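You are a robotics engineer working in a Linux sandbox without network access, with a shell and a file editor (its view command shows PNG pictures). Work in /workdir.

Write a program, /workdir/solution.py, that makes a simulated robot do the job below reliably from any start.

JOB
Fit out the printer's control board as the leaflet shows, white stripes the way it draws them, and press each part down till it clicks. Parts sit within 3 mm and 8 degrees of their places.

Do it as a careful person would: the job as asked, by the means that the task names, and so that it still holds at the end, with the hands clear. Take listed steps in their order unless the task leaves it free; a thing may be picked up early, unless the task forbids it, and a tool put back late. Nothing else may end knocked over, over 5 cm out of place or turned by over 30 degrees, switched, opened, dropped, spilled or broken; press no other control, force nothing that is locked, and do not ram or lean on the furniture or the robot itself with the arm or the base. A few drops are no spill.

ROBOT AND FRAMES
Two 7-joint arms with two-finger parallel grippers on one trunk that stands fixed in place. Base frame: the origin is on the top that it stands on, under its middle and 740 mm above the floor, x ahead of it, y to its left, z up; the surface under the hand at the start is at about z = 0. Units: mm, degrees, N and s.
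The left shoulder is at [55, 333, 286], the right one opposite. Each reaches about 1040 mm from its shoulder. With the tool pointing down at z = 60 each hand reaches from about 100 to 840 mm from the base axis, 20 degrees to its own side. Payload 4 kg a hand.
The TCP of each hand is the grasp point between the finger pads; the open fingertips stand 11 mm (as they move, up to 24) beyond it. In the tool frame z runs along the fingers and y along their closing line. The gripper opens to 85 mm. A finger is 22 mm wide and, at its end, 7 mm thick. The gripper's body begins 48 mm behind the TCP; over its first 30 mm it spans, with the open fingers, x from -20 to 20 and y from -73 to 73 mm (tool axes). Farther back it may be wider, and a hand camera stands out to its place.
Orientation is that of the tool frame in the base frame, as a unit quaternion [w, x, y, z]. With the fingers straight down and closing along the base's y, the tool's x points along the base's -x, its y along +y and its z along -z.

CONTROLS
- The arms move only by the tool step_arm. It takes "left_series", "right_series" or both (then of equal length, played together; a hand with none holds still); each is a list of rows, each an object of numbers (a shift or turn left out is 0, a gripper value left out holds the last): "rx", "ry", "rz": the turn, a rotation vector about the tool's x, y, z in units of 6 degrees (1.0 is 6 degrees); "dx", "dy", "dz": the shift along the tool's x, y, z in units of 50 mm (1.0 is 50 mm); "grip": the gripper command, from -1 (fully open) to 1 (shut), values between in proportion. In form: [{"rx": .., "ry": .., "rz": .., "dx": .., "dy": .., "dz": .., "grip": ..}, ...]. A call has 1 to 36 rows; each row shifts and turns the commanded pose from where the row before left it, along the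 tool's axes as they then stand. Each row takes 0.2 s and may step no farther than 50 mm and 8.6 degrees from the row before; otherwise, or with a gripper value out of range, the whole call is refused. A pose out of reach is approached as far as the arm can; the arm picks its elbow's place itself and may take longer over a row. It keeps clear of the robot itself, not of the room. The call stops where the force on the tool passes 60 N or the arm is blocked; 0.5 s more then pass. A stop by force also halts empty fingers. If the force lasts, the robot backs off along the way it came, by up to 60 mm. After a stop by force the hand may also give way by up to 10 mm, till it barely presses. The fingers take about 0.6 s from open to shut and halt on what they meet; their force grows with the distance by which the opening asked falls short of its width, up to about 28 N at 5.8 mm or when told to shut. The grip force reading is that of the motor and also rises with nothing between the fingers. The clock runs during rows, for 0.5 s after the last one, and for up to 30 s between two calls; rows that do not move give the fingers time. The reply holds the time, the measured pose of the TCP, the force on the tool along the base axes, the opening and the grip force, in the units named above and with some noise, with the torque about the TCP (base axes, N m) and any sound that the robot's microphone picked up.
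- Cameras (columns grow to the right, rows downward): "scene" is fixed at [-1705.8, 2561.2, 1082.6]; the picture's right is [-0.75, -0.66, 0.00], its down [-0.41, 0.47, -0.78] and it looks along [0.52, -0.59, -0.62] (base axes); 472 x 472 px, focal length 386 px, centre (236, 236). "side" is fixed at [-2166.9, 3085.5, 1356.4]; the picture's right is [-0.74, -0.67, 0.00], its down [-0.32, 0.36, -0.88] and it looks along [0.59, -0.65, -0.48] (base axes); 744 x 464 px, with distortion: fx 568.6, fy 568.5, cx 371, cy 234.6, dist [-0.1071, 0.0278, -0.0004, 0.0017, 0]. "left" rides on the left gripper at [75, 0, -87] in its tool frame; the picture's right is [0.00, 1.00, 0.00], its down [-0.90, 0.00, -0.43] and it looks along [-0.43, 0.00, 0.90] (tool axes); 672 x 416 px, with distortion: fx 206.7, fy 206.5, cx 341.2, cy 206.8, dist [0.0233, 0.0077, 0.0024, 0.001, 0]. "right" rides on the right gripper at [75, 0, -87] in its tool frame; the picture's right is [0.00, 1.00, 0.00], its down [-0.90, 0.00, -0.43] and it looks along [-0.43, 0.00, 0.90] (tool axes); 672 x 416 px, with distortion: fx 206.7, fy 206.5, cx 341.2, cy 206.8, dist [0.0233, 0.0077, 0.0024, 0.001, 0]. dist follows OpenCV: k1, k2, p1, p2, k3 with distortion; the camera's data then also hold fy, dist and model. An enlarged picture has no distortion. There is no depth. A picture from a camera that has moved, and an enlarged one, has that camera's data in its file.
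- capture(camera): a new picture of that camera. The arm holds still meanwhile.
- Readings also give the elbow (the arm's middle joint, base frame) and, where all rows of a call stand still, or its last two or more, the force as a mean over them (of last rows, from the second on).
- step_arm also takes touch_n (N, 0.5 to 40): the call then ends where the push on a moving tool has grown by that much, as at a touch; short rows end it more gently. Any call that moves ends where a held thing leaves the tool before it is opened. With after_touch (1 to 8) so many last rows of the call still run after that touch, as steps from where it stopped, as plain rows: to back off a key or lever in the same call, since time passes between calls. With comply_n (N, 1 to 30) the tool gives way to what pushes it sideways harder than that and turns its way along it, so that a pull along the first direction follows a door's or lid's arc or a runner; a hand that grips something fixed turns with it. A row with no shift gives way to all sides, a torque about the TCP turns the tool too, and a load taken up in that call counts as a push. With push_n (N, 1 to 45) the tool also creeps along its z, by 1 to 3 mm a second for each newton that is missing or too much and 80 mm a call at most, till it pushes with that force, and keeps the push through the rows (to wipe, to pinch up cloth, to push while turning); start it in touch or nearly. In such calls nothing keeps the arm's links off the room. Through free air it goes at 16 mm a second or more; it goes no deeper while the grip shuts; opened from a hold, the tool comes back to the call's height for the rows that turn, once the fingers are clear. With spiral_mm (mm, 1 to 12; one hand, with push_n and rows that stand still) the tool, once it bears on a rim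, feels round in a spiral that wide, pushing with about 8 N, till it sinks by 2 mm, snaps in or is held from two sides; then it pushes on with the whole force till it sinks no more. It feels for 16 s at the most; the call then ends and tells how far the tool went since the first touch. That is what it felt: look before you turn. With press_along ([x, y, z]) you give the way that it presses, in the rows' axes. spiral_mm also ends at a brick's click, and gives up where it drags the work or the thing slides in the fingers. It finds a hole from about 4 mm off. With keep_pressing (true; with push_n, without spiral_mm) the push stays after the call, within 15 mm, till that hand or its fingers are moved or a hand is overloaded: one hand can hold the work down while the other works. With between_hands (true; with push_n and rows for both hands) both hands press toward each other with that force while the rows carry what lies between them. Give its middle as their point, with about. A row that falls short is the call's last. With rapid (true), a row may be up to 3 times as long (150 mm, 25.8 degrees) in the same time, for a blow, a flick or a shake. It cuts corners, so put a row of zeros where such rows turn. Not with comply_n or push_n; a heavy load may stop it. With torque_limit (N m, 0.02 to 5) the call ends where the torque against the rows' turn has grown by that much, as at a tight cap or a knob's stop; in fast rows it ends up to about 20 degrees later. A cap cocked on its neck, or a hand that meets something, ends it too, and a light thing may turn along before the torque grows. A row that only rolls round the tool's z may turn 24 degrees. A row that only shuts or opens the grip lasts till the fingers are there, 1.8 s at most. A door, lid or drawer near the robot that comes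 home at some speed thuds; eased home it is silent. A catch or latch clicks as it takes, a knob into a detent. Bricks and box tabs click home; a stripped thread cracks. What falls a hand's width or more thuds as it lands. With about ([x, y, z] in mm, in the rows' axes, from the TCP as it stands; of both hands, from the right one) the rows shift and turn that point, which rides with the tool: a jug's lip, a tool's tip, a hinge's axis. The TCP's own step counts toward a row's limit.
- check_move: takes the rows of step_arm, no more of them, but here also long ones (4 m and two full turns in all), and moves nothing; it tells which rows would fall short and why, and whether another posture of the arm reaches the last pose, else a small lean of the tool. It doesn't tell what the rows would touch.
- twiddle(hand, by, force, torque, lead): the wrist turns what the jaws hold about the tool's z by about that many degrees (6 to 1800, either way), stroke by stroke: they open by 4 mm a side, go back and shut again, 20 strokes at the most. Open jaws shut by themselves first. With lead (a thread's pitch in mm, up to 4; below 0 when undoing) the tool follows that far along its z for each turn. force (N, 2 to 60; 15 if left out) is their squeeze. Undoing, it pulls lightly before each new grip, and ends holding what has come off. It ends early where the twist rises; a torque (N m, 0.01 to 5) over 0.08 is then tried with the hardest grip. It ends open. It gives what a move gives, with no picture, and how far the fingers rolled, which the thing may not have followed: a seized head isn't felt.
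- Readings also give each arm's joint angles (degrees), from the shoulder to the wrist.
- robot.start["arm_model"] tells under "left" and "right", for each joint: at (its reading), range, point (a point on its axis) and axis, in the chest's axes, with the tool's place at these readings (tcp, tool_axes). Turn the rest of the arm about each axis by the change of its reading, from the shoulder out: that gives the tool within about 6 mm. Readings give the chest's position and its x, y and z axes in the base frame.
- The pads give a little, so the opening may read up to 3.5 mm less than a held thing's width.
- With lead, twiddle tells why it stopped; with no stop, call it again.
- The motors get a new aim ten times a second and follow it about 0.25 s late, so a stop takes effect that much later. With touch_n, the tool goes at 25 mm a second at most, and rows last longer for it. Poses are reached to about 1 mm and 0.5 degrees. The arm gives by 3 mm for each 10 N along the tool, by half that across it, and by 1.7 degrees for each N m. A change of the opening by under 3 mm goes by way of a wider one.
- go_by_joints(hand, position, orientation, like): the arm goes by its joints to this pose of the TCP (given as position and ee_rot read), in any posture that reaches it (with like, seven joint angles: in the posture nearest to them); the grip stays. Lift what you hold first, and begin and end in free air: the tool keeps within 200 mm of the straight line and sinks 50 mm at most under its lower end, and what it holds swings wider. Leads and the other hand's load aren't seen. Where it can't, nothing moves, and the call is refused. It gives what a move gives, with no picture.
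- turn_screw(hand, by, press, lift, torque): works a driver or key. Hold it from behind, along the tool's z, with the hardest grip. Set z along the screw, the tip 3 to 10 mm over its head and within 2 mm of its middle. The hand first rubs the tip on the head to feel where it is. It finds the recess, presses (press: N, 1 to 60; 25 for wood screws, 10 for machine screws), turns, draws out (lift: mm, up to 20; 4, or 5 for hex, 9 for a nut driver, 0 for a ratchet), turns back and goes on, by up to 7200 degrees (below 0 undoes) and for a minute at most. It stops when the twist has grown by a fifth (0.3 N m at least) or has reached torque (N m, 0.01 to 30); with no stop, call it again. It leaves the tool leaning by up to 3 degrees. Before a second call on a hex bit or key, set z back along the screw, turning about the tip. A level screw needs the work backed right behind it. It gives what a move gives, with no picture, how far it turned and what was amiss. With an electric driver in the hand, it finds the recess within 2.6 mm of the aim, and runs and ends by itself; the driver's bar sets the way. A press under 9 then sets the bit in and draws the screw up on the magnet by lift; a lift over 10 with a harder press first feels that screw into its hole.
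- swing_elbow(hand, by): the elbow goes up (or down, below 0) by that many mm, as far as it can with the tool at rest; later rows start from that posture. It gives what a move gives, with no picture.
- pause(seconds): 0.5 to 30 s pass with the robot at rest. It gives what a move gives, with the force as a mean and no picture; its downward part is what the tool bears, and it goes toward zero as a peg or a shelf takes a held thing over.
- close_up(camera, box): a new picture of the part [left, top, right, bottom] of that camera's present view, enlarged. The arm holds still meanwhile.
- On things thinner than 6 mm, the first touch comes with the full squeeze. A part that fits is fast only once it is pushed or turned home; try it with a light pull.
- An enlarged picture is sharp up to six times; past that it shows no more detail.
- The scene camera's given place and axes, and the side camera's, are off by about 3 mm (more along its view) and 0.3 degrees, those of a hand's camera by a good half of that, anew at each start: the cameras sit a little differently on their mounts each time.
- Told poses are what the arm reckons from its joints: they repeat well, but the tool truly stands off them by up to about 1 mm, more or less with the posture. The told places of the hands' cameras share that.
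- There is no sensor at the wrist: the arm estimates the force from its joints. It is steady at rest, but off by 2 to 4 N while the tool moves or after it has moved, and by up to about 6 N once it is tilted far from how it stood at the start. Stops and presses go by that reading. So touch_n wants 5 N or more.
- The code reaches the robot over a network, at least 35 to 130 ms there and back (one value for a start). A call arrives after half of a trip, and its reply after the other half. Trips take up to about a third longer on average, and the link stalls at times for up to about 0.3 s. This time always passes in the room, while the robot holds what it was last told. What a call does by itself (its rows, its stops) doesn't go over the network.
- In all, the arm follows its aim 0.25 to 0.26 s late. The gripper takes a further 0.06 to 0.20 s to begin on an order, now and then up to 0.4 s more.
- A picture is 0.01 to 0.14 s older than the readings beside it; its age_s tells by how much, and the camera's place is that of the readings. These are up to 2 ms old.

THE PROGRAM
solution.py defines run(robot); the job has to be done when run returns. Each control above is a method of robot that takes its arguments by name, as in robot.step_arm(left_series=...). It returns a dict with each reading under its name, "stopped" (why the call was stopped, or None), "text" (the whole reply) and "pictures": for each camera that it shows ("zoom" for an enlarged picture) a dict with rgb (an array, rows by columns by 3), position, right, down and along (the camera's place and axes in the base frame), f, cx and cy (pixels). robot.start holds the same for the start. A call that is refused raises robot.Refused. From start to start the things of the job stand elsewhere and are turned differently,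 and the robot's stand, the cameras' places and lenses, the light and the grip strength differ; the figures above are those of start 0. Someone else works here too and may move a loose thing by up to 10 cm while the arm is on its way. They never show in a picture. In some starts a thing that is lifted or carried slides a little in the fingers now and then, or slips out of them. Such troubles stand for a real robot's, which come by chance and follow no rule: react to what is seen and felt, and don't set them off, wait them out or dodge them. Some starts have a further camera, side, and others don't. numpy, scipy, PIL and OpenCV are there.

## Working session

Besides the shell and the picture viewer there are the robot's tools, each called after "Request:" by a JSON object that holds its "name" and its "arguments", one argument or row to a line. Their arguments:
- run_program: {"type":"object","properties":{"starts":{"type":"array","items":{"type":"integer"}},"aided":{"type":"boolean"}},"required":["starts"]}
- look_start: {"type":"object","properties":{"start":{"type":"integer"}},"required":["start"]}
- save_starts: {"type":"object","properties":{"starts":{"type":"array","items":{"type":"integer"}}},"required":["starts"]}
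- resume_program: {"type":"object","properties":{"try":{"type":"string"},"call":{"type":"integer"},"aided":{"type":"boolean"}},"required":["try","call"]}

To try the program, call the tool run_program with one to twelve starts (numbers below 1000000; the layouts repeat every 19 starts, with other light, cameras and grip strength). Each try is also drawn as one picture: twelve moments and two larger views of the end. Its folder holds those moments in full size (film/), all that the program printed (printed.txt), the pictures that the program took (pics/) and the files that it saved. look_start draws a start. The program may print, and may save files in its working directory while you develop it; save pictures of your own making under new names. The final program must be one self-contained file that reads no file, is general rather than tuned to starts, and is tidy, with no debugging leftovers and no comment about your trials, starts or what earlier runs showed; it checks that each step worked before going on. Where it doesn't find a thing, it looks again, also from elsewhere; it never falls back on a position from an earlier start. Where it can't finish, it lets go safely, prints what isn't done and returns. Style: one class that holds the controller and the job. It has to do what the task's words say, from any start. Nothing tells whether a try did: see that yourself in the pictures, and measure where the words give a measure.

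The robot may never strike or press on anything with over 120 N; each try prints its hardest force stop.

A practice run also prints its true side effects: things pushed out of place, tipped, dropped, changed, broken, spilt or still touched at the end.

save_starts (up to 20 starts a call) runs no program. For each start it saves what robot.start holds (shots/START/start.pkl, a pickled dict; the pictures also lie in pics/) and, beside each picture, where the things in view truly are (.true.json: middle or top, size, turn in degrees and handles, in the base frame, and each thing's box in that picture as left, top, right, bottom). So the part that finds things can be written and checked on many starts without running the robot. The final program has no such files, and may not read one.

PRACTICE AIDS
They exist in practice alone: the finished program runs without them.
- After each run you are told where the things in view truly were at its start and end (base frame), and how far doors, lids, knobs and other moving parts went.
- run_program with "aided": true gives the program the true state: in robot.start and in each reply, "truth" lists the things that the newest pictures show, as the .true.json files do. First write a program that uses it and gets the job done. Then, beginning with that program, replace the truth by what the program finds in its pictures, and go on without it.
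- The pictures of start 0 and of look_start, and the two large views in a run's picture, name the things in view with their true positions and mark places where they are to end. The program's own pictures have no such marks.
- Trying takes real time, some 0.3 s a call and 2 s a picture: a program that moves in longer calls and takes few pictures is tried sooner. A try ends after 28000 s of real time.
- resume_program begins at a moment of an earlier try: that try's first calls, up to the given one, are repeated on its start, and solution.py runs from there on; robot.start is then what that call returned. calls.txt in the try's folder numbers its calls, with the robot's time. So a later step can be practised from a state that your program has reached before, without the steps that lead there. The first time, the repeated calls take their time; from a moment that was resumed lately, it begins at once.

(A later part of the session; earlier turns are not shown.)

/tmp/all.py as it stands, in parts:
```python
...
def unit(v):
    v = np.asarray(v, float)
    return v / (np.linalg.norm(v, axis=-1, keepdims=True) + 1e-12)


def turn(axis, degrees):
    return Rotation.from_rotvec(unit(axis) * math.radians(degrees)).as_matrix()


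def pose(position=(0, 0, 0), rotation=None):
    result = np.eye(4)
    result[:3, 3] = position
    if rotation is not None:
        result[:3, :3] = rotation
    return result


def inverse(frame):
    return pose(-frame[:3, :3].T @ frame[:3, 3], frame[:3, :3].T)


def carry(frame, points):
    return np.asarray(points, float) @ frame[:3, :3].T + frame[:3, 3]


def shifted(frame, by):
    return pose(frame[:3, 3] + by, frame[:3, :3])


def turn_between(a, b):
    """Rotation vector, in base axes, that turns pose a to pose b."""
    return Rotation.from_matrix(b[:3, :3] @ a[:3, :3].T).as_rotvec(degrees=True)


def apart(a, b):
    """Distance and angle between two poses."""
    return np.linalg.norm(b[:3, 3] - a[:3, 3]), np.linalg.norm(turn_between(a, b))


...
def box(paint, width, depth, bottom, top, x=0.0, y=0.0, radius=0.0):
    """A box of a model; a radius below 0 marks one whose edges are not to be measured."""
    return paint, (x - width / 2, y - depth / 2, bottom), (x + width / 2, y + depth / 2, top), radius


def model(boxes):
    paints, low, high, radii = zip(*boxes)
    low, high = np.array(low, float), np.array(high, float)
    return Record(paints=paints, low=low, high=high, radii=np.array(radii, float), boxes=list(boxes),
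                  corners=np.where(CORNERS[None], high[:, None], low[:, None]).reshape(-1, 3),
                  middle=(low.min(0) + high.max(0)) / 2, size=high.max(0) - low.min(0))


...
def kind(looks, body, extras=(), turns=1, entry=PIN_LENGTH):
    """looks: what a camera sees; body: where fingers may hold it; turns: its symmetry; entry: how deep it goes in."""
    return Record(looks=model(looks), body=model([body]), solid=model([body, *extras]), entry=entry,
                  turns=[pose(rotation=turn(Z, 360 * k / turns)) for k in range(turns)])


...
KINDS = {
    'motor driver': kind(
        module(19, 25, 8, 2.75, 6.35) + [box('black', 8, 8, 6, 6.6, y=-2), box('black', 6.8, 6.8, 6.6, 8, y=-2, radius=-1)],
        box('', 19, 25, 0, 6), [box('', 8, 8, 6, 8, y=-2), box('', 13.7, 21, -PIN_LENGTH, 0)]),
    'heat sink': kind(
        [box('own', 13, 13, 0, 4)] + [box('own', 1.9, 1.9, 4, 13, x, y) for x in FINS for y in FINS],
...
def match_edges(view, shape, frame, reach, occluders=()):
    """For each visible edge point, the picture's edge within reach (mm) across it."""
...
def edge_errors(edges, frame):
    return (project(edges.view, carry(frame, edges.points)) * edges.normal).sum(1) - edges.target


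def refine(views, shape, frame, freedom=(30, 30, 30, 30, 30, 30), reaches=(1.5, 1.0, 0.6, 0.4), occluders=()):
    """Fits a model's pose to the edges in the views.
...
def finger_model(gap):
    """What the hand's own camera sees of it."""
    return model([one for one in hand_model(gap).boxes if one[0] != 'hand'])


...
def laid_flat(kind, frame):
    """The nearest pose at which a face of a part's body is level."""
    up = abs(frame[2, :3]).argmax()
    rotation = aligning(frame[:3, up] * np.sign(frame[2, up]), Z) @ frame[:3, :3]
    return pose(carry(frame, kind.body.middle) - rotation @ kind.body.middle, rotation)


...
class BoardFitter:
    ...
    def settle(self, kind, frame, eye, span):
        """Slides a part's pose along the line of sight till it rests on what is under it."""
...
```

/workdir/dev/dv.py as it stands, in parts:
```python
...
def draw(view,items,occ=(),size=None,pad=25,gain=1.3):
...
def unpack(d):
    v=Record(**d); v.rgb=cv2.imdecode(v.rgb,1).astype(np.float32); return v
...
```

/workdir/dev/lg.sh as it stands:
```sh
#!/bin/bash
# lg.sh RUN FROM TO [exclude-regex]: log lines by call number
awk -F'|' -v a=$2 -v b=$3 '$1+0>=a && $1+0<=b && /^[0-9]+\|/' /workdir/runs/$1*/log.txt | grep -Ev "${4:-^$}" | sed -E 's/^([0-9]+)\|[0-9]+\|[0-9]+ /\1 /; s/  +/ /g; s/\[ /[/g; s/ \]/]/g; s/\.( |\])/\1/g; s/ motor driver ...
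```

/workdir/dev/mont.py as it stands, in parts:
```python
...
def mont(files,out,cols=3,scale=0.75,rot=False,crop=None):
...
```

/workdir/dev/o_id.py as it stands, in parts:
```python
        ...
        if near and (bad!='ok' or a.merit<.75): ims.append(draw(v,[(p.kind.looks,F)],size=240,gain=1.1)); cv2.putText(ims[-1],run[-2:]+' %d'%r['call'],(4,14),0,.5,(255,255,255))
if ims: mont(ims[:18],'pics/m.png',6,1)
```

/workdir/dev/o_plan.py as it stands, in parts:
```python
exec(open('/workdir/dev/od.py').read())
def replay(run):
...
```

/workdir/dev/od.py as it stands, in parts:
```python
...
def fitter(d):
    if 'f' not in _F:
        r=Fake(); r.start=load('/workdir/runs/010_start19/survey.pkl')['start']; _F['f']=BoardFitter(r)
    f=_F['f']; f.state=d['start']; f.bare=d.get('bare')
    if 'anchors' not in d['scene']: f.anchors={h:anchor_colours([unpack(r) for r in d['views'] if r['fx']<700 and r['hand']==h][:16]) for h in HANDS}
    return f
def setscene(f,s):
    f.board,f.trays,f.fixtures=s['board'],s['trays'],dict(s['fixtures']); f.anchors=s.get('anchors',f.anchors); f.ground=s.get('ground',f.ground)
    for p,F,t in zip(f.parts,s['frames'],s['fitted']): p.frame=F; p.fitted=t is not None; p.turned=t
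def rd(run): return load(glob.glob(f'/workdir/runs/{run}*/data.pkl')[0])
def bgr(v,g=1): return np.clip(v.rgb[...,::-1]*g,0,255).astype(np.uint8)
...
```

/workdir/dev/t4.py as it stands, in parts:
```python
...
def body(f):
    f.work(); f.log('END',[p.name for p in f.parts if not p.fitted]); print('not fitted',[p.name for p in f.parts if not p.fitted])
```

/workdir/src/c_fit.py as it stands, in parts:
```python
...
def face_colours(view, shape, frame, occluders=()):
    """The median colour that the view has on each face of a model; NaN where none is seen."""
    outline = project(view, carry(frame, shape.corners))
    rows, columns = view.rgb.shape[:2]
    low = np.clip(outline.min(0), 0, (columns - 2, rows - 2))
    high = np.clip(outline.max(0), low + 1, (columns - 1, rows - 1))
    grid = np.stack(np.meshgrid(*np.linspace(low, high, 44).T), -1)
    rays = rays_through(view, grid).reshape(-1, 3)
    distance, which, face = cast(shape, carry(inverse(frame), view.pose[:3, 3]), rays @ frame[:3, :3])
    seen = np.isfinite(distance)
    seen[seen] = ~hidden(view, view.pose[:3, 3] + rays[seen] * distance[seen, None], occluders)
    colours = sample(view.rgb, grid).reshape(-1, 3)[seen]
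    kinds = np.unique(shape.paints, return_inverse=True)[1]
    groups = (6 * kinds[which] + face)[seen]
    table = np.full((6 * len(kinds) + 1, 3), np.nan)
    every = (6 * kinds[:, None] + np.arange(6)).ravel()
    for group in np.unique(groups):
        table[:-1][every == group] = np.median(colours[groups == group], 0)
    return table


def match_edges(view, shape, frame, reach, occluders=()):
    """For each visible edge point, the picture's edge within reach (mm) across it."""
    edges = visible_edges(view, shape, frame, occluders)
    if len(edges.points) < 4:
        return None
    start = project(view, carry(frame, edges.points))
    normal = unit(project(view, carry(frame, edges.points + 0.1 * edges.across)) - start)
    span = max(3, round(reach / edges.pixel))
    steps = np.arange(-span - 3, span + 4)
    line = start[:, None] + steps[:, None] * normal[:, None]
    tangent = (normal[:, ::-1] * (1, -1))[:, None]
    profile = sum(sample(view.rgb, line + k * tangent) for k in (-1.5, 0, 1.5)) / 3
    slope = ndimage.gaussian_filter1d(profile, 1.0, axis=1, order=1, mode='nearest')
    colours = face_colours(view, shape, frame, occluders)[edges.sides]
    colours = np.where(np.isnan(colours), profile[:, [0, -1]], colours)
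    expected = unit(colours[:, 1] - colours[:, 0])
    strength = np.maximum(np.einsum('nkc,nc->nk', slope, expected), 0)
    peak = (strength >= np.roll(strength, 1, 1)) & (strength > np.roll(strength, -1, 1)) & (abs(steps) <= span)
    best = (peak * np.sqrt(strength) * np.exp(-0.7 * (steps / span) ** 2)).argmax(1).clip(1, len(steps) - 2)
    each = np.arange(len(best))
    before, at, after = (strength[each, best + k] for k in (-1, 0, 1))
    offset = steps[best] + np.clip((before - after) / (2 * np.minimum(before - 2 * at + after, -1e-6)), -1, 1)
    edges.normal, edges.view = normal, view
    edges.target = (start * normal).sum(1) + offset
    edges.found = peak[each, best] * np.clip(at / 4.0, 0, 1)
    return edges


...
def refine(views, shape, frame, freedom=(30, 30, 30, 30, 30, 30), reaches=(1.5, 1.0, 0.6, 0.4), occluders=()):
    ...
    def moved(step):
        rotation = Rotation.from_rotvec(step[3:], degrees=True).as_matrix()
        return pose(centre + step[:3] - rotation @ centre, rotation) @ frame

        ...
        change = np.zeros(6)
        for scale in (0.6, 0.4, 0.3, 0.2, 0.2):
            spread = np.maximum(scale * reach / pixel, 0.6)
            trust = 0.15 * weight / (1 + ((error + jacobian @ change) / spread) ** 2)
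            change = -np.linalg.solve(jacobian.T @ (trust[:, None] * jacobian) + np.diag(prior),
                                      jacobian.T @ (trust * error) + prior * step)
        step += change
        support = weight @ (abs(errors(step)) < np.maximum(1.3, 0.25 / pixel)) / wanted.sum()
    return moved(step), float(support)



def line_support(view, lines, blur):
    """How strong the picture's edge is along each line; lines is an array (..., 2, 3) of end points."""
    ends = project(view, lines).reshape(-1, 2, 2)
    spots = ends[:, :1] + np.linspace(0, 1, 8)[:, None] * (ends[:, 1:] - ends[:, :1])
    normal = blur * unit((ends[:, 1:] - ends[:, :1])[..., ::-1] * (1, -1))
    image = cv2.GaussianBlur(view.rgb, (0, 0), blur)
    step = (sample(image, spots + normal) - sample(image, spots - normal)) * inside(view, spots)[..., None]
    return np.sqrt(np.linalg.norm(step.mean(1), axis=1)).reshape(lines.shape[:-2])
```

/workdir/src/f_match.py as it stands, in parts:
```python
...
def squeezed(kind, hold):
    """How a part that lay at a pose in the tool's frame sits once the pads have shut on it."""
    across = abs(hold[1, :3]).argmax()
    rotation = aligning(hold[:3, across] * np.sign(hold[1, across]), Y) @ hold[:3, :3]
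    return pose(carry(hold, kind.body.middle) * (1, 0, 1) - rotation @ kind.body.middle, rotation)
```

```bash
cd /workdir; dev/lg.sh 018_start49 86 135 'slide True|board True' | head -24; echo; dev/lg.sh 018_start56 190 225 'slide True|board True' | head -14; echo; dev/lg.sh 018_start55 130 250 'slide True|board True|HELD|set_gap' | head -30
```

```text
88 sight d[0.1 0.3 -0.4] [0 -0.2 0] s1.00 c0.97
90 sight d[-0.1 0.5 -1.4] [0.7 0.6 -0.1] s0.80 c0.95
92 set_gap gap 24.8 force 29 F[1.3 -1.1 0.4]
95 sight HELD d[-0.2 -0.4 2.7] [13 2.6 -1.3] s0.69 c0.64
95 plan purpleD right w25 lean0 c2.8 cost 4.2 SEAT
98 sight HELD d[0 0.3 0.4] [0.2 -0.2 -0.1] s0.95 c0.75
100 sight HELD d[-0.1 -0.1 0.9] [-4 0.7 -0.6] s0.93 c0.71
104 ! step_arm None ['heard: snap']
110 sight d[0 -0.3 0] [0.1 -0.3 0.3] s0.97 c0.97
110 FITTED purpleD
110 ===== greenD greenD c[173.9 390.1 7.1] up[0 0 1] yaw-99
110 plan greenD left w19 lean-45 c1.6 cost 9.4 STAGE greenD c[192 132 7] up[0 0 1] yaw180
116 sight d[-0.5 -0.3 -0.1] [-0.1 -0.4 0.2] s0.98 c0.93
118 sight d[2.8 -0.4 1.4] [0.1 -0.6 -0.7] s0.88 c0.77
120 set_gap gap 18.9 force 29 F[0.5 -1.4 -2.8]
123 sight HELD d[-0.1 -0.4 -0.2] [-0.8 -1.9 2.3] s0.45 c0.54
123 plan greenD left w19 lean-45 c2.4 cost 9.1 STAGE greenD c[192 132 7] up[0 0 1] yaw180
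125 sight HELD d[0 0.1 0] [0.3 -0.1 0] s0.96 c0.65
132 sight d[-0.3 -0.1 0] [-0.3 0 -0.4] s0.93 c0.89
132 plan greenD right w19 lean0 c1.4 cost 2.0 SEAT

190 sight d[0.3 0.1 0.2] [4.3 -0.1 -0.1] s0.87 c0.87
190 FITTED redD
190 ===== orangeD orangeD c[165.7 259.3 7.1] up[0 0 1] yaw162
190 plan orangeD right w25 lean-15 c1.5 cost 9.3 STAGE orangeD c[240 228 7] up[0 0 1] yaw180
198 sight d[-0.3 0.2 -0.3] [-1.8 -4.3 0.1] s0.81 c0.85
200 sight d[0.2 0 0.1] [1.7 3.5 -0.1] s0.97 c0.88
202 set_gap gap 24.7 force 44 F[1.4 0.8 0.4]
205 sight HELD d[-0.3 0.3 0.3] [0.5 0.1 -0.6] s0.96 c0.78
205 plan orangeD right w25 lean-15 c1.5 cost 8.9 STAGE orangeD c[240 228 7] up[0 0 1] yaw180
207 sight HELD d[0.2 -0.2 0.1] [-0.9 -0.1 0.7] s0.99 c0.79
214 sight d[0.5 0.4 -0.3] [-0.1 -0.6 0.2] s0.77 c0.89
214 plan orangeD right w25 lean0 c2.8 cost 3.5 SEAT
217 sight d[-0.3 0.2 -0.1] [-0.1 -3.9 0.2] s0.86 c0.92
219 sight d[0.1 -0.2 0.1] [0.1 3.8 -0.1] s0.87 c0.83

134 sight d[0.3 -0.1 -0.1] [-4.4 -0.4 0] s0.84 c0.88
134 FITTED purpleD
134 ===== greenD greenD c[439.5 17.5 7.1] up[0 0 -1] yaw-170
134 plan greenD left w19 lean-120 c3.7 cost 23.0 STAGE greenD c[448 260 12.5] up[0 1 0] yaw150
140 sight d[0.3 -0.5 0] [-2.1 -0.8 -0.2] s0.57 c0.90
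142 sight d[0 -0.2 -0.2] [-2.6 -0.4 0.3] s0.53 c0.86
147 check_hold NO (True, 'greenD')
147 plan greenD None
156 sight d[-0.1 2.5 -0.4] [-0.2 0 -0.5] s0.93 c0.91
156 plan greenD left w19 lean135 c4.6 cost 23.7 STAGE greenD c[288 -156 12.5] up[0 -1 0] yaw150
163 sight d[-0.3 0.6 0.5] [4 1.2 -0.1] s0.93 c0.92
165 sight d[-0.1 0.6 -0.4] [0.5 0.1 0] s0.99 c0.90
170 plan greenD left w19 lean150 c4.0 cost 25.3 STAGE greenD c[288 -156 12.5] up[0 -1 0] yaw150
180 sight d[0.5 -0.4 -0.3] [0.1 -0.1 0.6] s0.95 c0.94
180 plan greenD left w19 lean60 c3.0 cost 14.0 STAGE greenD c[192 -28 7] up[0 0 1] yaw90
181 travel FAILED left [274 -182 72]
181 plan greenD left w19 lean60 c3.0 cost 16.5 STAGE greenD c[192 -28 7] up[0 0 1] yaw90
182 travel FAILED left [274 -182 72]
182 plan greenD left w19 lean90 c1.3 cost 18.4 STAGE greenD c[288 -172 12.5] up[0 -1 0] yaw-60
186 sight d[0.1 0.3 -0.3] [-0.3 0.1 0] s0.98 c0.87
188 sight d[0.3 0.3 -0.9] [-0.4 0.1 -0.1] s0.96 c0.88
193 plan greenD left w19 lean90 c1.1 cost 18.4 STAGE greenD c[272 -124 12.5] up[0 -1 0] yaw-60
194 ! go_by_joints stopped (left hand): the held thing left the tool; the commanded pose is now the measured one []
194 travel FAILED left [274 -123 71]
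194 travel FAILED left [340 855 430]
234 identify right [284 -170 6] greenD c[283 -169.6 6.7] up[0 0 1] yaw162 m 0.89 s 0.92 | other None | alt 0.61
234 survey missing [] (112s)
234 plan greenD left w19 lean0 c1.4 cost 2.0 SEAT
241 sight d[0 -0.5 -0.2] [-0.3 -0.2 0.4] s1.00 c0.97
243 sight d[0 0 0.2] [-0.2 -0.1 0.1] s1.00 c0.97
```

```bash
cd /workdir; cat > dev/o_sight.py <<'E'
exec(open('/workdir/dev/od.py').read())
ims=[]
for a in sys.argv[1:]:
    run,calls=a.split(':'); d=rd(run); f=fitter(d); calls=[int(c) for c in calls.split(',')]
    for r in d['views']:
        if r['call'] in calls:
            v=unpack(r); P={p.name:p for p in f.parts}
            if 'fit' in r: im=draw(v,[(P[r['part']].kind.looks,r['fit'])],size=280,pad=70,gain=1.15)
            elif r.get('answers'): im=draw(v,[(P[r['answers'][0][0]].kind.looks,r['answers'][0][1])],size=280,pad=90,gain=1.15)
            else: im=cv2.resize(bgr(v)[:,128:544],(280,280),interpolation=cv2.INTER_AREA)
            cv2.putText(im,'%s %d'%(run[-2:],r['call']),(4,14),0,.5,(255,255,255)); ims.append(im)
mont(ims,'pics/m.png',min(5,len(ims)),1)
E
OMP_NUM_THREADS=1 python3 dev/o_sight.py 018_start55:140,142,147,156 018_start49:88,90,95,116,118,123; dev/lg.sh 018_start55 142 152
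```

```text
142 sight d[0 -0.2 -0.2] [-2.6 -0.4 0.3] s0.53 c0.86
143 slide True z22.3 err[-0.2 -0.6 -0.6] F[-1 -1 1] 
144 set_gap gap 19.2 force 33 F[-0.8 -1.2 -0.2]
147 sight HELD d[-0.5 0.5 -2.4] [-16.1 -3.8 0.3] s0.97 c0.82
147 check_hold NO (True, 'greenD')
147 plan greenD None
149 sight HELD d[-0.1 -0.1 -0.6] [-0.8 1.3 -0.3] s0.97 c0.83
151 slide True z26.7 err[0.2 0.4 0.3] F[-1 0 0] 
152 slide True z26.7 err[0.2 0.3 0.3] F[-1 0 0] 
```

View /workdir/pics/m.png

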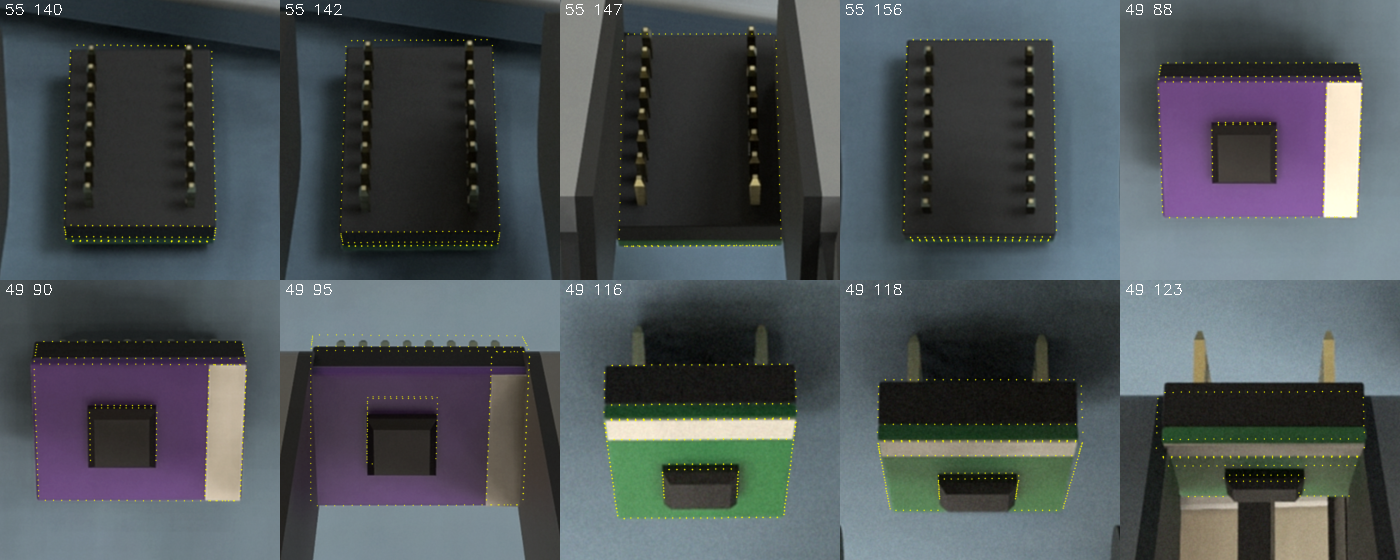

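```bash
cd /workdir; cat > /tmp/d.py <<'E'
exec(open('/workdir/dev/od.py').read())
S=[]
for run in ('018_start49','018_start55','018_start56'):
    d=rd(run); f=fitter(d)
    for r in d['views']:
        if 'fit' in r and 'sink' in r['part'] and r['held'] is None and r['fit'][2,3]<8 and r['gap']>18: S.append((unpack(r),r['fit']))
k=KINDS['heat sink']; print(len(S))
def mk(hb,w,H=13,W=13,out=13):
    F=np.linspace(-1,1,4)*(out-w)/2
    return model([box('own',W,W,0,hb)]+[box('own',w,w,hb,H,x,y) for x in F for y in F])
for a in ((4,1.9),(3.3,1.9),(4.6,1.9),(4,1.7),(4,2.1),(4,1.9,12.5),(4,1.9,13.5),(4,1.9,13,13,12.5)):
    m=mk(*a); o=[]
    for v,F in S[::2]:
        F=laid_flat(k,F); F[2,3]=0 if F[2,3]<2 else 4
        G,s=refine([v],m,F,(2,2,.4,.1,.1,4),(1.5,1,.6,.4),[(finger_model(v.gap),v.tool)]); e=match_edges(v,m,G,.4); err=abs(edge_errors(e,G))*e.pixel
        o.append((s,np.average(np.minimum(err,.3),weights=e.found*e.weight+1e-6)*10))
    print(a,np.array(o).mean(0),np.array(o)[:,0])
v,F=S[2]; F=laid_flat(k,F); F[2,3]=0; G,s=refine([v],k.looks,F,(2,2,.4,.1,.1,4),(1.5,1,.6,.4)); ims=[]
for v,F in (S[0],S[4],S[8]):
    F=laid_flat(k,F); F[2,3]=0 if F[2,3]<2 else 4; G,s=refine([v],k.looks,F,(2,2,.4,.1,.1,4),(1.5,1,.6,.4)); ims.append(draw(v,[(k.looks,G)],size=440,pad=30,gain=1.6))
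mont(ims,'pics/m.png',3,1)
E
OMP_NUM_THREADS=1 python3 /tmp/d.py
```

```text
17
(4, 1.9) [0.81 0.74] [0.77 0.45 0.96 0.8  0.84 0.82 0.83 0.84 0.97]
(3.3, 1.9) [0.79 0.77] [0.77 0.48 0.95 0.8  0.82 0.81 0.8  0.8  0.93]
(4.6, 1.9) [0.78 0.76] [0.78 0.42 0.94 0.72 0.82 0.77 0.81 0.81 0.96]
(4, 1.7) [0.73 1.2 ] [0.7  0.45 0.85 0.79 0.77 0.71 0.76 0.76 0.81]
(4, 2.1) [0.75 1.09] [0.72 0.45 0.88 0.7  0.77 0.77 0.76 0.81 0.91]
(4, 1.9, 12.5) [0.8  0.82] [0.76 0.44 0.91 0.83 0.83 0.78 0.84 0.85 0.92]
(4, 1.9, 13.5) [0.8  0.79] [0.79 0.42 0.95 0.8  0.84 0.75 0.83 0.84 0.96]
(4, 1.9, 13, 13, 12.5) [0.66 1.45] [0.58 0.38 0.77 0.66 0.66 0.65 0.71 0.74 0.81]
```

View /workdir/pics/m.png

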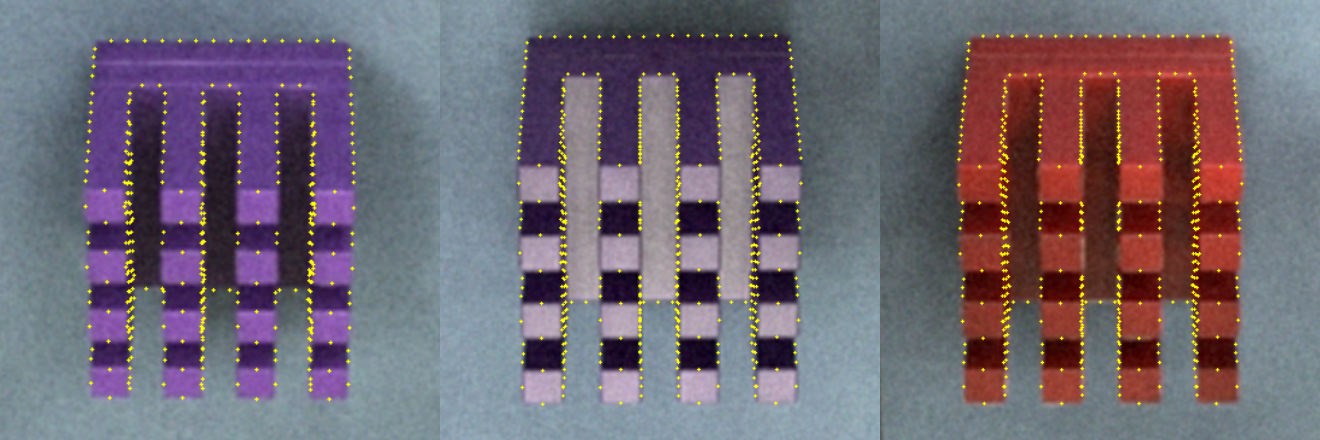

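```bash
cd /workdir; python3 - <<'E'
s=open('src/c_fit.py').read()
s=s.replace('''    return moved(step), float(support)



''','''    return moved(step), float(support)


def firmness(view, shape, frame, occluders=()):
    """The share of a model's edges that a view bears out, in the picture's direction in which that share is least."""
    edges = match_edges(view, shape, frame, 0.6, occluders)
    if edges is None:
        return 0.0
    good = edges.found * (abs(edge_errors(edges, frame)) < max(1.3, 0.25 / edges.pixel))
    directions = np.array([turn(Z, way)[:2, 0] for way in range(0, 180, 15)])
    weights = np.sqrt(edges.weight)[:, None] * (edges.normal @ directions.T) ** 4
    return float((good @ weights / (weights.sum(0) + 0.3)).min())


''')
open('src/c_fit.py','w').write(s)
s=open('src/f_match.py').read()
s+='''

def fit_in_fingers(view, kind, hold):
    """A held part's pose in the tool's frame, and how firm that fit is. hold is where it was; it may have slid since."""
    local = Record(**{**vars(view), 'pose': inverse(view.tool) @ view.pose})
    fingers, middle = [(finger_model(view.gap), pose())], carry(hold, kind.body.middle)

    def fitted(frame, freedom, reaches):
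        frame = refine([local], kind.looks, frame, freedom, reaches, fingers)[0]
        return frame, firmness(local, kind.looks, frame, fingers)

    kept = fitted(hold, (0.25, 0.25, 0.25, 0.3, 0.3, 0.3), (0.8, 0.6, 0.4))
    if kept[1] > 0.8:
        return kept
    across = unit(np.cross(Y, middle - local.pose[:3, 3]))
    slid = [fitted(pose(middle + shift * across, turn(Y, lean)) @ shifted(hold, -middle), (2, 0.5, 2, 1, 8, 1), (2, 1.2, 0.7, 0.4))
            for shift in (0, -2, 2, -4.5, 4.5, -7, 7) for lean in (0, -12, 12, -25, 25)]
    slid = max(slid, key=lambda one: one[1] - 0.008 * apart(hold, one[0])[0] - 0.002 * apart(hold, one[0])[1])
    return slid if slid[1] > kept[1] + 0.15 else kept
'''
open('src/f_match.py','w').write(s)
E
cat > /tmp/d.py <<'E'
exec(open('/workdir/dev/od.py').read())
rng=np.random.default_rng(1)
def rel(a,b,k): return '%s ry%.0f'%((carry(b,k.body.middle)-carry(a,k.body.middle))[::2].round(1),turn_between(a,b)[1])
for run in sys.argv[1:]:
    d=rd(run); f=fitter(d); ref=None; last=None; n=0
    for r in d['views']:
        if 'fit' not in r: continue
        p=next(p for p in f.parts if p.name==r['part']); k=p.kind; v=unpack(r); setscene(f,r['scene'])
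        if r['held'] is None:
            if ref is not None or last is None or last[0]!=p.name: pre=[]
            ref=None; pre.append((v,r)); last=(p.name,); continue
        if ref is None:
            u,q=pre[-2]; F=laid_flat(k,q['fit']); G=F if apart(F,q['fit'])[1]<8 else q['fit']
            G=f.settle(k,G,u.pose[:3,3],4); G,s=refine([u],k.looks,G,(2,2,.3,.2,.2,5),(1.5,1,.6,.4),[])
            ref=squeezed(k,r['held']@inverse(pre[-1][1]['fit'])@G); n=0; print('\n',run[-2:],p.name.replace(' motor driver','D').replace(' heat sink','S'),'z%.1f f%.2f'%(G[2,3],firmness(u,k.looks,G)),end='')
        n+=1
        if n>3 or n>1 and 'sink' not in p.name: continue
        A,a=fit_in_fingers(v,k,ref); m=carry(ref,k.body.middle)
        off=pose(m+rng.uniform(-3,3,3)*(1,0,1),turn(Y,rng.uniform(-10,10)))@shifted(ref,-m); B,b=fit_in_fingers(v,k,off)
        print(' |',r['call'],rel(ref,A,k),'%.2f'%a,'slid',rel(ref,B,k),'%.2f'%b,end='',flush=True)
E
(OMP_NUM_THREADS=1 python3 /tmp/d.py 018_start49 > /tmp/o1 & OMP_NUM_THREADS=1 python3 /tmp/d.py 018_start55 018_start56 > /tmp/o2; wait); cat /tmp/o1 /tmp/o2 | sed -E 's/ +/ /g; s/\[ /[/g; s/ \]/]/g'
```

```text
 49 purpleD z5.9 f0.99 | 95 [-1.2 -0.1] ry0 0.94 slid [-0.9 -0.6] ry1 0.95
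 49 greenD z5.9 f0.96 | 123 [-0.1 -0.] ry-0 0.83 slid [-0.8 1.] ry-0 0.81
 49 greenD z6.1 f0.99 | 145 [0.1 -0.] ry-0 0.85 slid [-0.3 0.5] ry-1 0.82
 49 redD z6.0 f0.98 | 170 [-0.1 -0.] ry0 0.96 slid [-0.2 0.1] ry-0 0.96
 49 orangeD z6.0 f1.00 | 195 [-0. 0.1] ry0 0.95 slid [-0.4 0.6] ry-0 0.95
 49 purpleS z0.0 f0.56 | 224 [-0.2 -0.1] ry0 0.71 slid [-0.2 -0.1] ry2 0.76 | 226 [-0.1 -0.] ry0 0.85 slid [-0.3 0.2] ry1 0.87
 49 purpleS z0.0 f0.86 | 245 [-0.2 -0.1] ry0 0.91 slid [-0.3 0.1] ry0 0.91 | 249 [-0.1 -0.1] ry0 0.66 slid [-0.5 -1.1] ry6 0.62 | 251 [-0.1 -0.1] ry0 0.69 slid [-1.5 3.1] ry-9 0.70
 49 greenS z3.5 f0.64 | 272 [0.1 -0.] ry0 0.59 slid [0.3 1.] ry-10 0.69 | 276 [0.1 -0.] ry0 0.59 slid [0.3 1.] ry-9 0.74 | 278 [-0.1 1.8] ry-9 0.72 slid [-0.4 2.2] ry-9 0.72
 49 redS z0.1 f0.66 | 298 [0.3 0.2] ry0 0.65 slid [1.3 -2.1] ry7 0.67 | 301 [0.3 0.2] ry0 0.55 slid [-1.3 -0.8] ry-3 0.67 | 303 [0.4 0.2] ry-0 0.75 slid [-1.8 0.3] ry-3 0.76
 55 purpleD z6.1 f0.96 | 119 [-0.3 -0.1] ry0 0.97 slid [-0.1 -0.2] ry1 0.97
 55 greenD z8.1 f0.35 | 147 [-0.4 -0.3] ry-0 0.76 slid [-2.2 1.2] ry20 0.91
 55 greenD z8.0 f0.95 | 170 [-0.1 -0.1] ry-0 0.65 slid [0.7 1.7] ry1 0.64
 55 greenD z12.5 f0.97 | 193 [-0.2 -0.1] ry0 0.91 slid [-0.6 0.4] ry0 0.92
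 55 greenD z6.0 f0.99 | 248 [-0.1 -0.2] ry-0 0.95 slid [-0.4 0.2] ry-1 0.93
 55 redD z6.0 f0.99 | 273 [-0.2 -0.1] ry-0 0.93 slid [-0.4 0.2] ry-0 0.91
 55 orangeD z11.7 f0.55 | 354 [-0.4 -0.3] ry-0 0.75 slid [0.1 -1.1] ry3 0.87
 55 orangeD z12.3 f0.86 | 387 [-0.4 -0.5] ry0 0.69 slid [-0.3 -0.7] ry0 0.73
 55 purpleS z0.1 f0.63 | 418 [-0. 0.] ry0 0.62 slid [-0.3 0.5] ry0 0.62 | 421 [-0.3 2.7] ry-2 0.78 slid [-2.4 0.1] ry-3 0.78 | 423 [-0. -0.] ry-0 0.66 slid [0.2 0.8] ry-11 0.65
 56 purpleD z6.0 f0.97 | 120 [-0.4 -0.2] ry0 0.91 slid [-0.3 -0.3] ry1 0.91
 56 greenD z6.0 f1.00 | 145 [-0.2 -0.2] ry-0 0.98 slid [-0.5 0.2] ry-1 0.99
 56 redD z5.8 f0.98 | 174 [-0.4 -0.2] ry0 0.95 slid [-0.4 -0.2] ry-0 0.96
 56 orangeD z6.0 f0.96 | 205 [-0.6 -0.3] ry0 0.93 slid [-0.8 0.1] ry0 0.93
 56 orangeD z5.9 f0.92 | 224 [-0.2 -0.1] ry0 0.89 slid [-0.3 0.1] ry0 0.89
 56 purpleS z0.1 f0.60 | 308 [0.1 0.2] ry0 0.65 slid [1.5 -1.9] ry3 0.58 | 312 [0.1 0.2] ry-0 0.81 slid [-0.2 0.7] ry-0 0.81 | 314 [0.2 0.2] ry0 0.80 slid [0. 0.4] ry-0 0.79
 56 greenS z0.0 f0.92 | 338 [-0.1 -0.2] ry0 0.80 slid [-0.1 -0.3] ry0 0.74 | 341 [-0.1 -0.1] ry0 0.63 slid [-0.8 2.] ry-8 0.70 | 343 [-0.5 2.3] ry-4 0.64 slid [-0.6 1.7] ry-8 0.63
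```

```bash
cd /workdir; python3 - <<'E'
s=open('src/c_fit.py').read()
a=s.index("    kinds = np.unique(shape.paints, return_inverse=True)[1]\n")
b=s.index("def match_edges")
s=s[:a]+'''    faces = (6 * which + face)[seen]
    alike = (6 * np.unique(shape.paints, return_inverse=True)[1][:, None] + np.arange(6)).ravel()
    planes = np.stack([shape.low, shape.high], -1).ravel().round(1)
    table = np.full((len(alike) + 1, 3), np.nan)
    for groups, enough in ((alike, 1), (alike * 1000 + planes, 12)):
        for group, count in zip(*np.unique(groups[faces], return_counts=True)):
            if count >= enough:
                table[:-1][groups == group] = np.median(colours[groups[faces] == group], 0)
    return table


'''+s[b:]
s=s.replace('''"""The median colour that the view has on each face of a model; NaN where none is seen."""''','''"""The median colour that the view has on each face of a model and those like it; NaN where none is seen."""''')
open('src/c_fit.py','w').write(s)
E
sed -i "s/if n>3 or n>1 and 'sink' not in p.name: continue/if n>3 or 'sink' not in p.name: continue/" /tmp/d.py
(OMP_NUM_THREADS=1 python3 /tmp/d.py 018_start49 > /tmp/o1 & OMP_NUM_THREADS=1 python3 /tmp/d.py 018_start55 018_start56 > /tmp/o2; wait); cat /tmp/o1 /tmp/o2 | sed -E 's/ +/ /g; s/\[ /[/g; s/ \]/]/g' | grep 'S z'
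```

```text
 49 purpleS z0.0 f0.93 | 224 [-0.2 -0.] ry0 0.88 slid [-0.3 0.1] ry1 0.89 | 226 [-0.2 -0.] ry0 0.90 slid [-0.4 0.4] ry1 0.90
 49 purpleS z0.0 f0.91 | 245 [-0.2 -0.1] ry0 0.89 slid [-0.3 0.1] ry0 0.90 | 249 [-0.1 -0.1] ry0 0.80 slid [-0.2 -0.] ry1 0.81 | 251 [-0.1 -0.1] ry0 0.82 slid [-0.2 -0.1] ry0 0.83
 49 greenS z3.5 f0.89 | 272 [0.1 -0.] ry0 0.84 slid [0.4 -0.4] ry0 0.84 | 276 [0.2 -0.] ry0 0.83 slid [0.6 -0.7] ry0 0.84 | 278 [0.1 0.] ry-0 0.86 slid [0.3 -0.3] ry-0 0.86
 49 redS z0.0 f0.85 | 298 [0.3 0.3] ry0 0.82 slid [-0.1 0.9] ry0 0.84 | 301 [0.4 0.3] ry0 0.69 slid [0.4 2.] ry-6 0.68 | 303 [0.4 0.2] ry-0 0.80 slid [0.4 0.2] ry0 0.81
 55 purpleS z0.1 f0.88 | 418 [-0. 0.] ry0 0.81 slid [-0.2 0.3] ry0 0.81 | 421 [-0.1 0.] ry0 0.83 slid [0. 0.] ry1 0.83 | 423 [-0. 0.] ry-0 0.78 slid [0.6 1.7] ry1 0.64
 56 purpleS z0.1 f0.92 | 308 [0.1 0.2] ry0 0.84 slid [-0.5 1.] ry0 0.80 | 312 [0.1 0.2] ry-0 0.80 slid [-0.4 0.9] ry0 0.82 | 314 [0.1 0.2] ry0 0.80 slid [-0.1 0.5] ry-0 0.79
 56 greenS z0.0 f0.94 | 338 [-0.2 -0.1] ry0 0.84 slid [0. -0.4] ry0 0.86 | 341 [-0.1 -0.1] ry0 0.78 slid [-0.2 -0.1] ry1 0.81 | 343 [-0.2 -0.1] ry0 0.74 slid [-0.4 0.3] ry0 0.75
```

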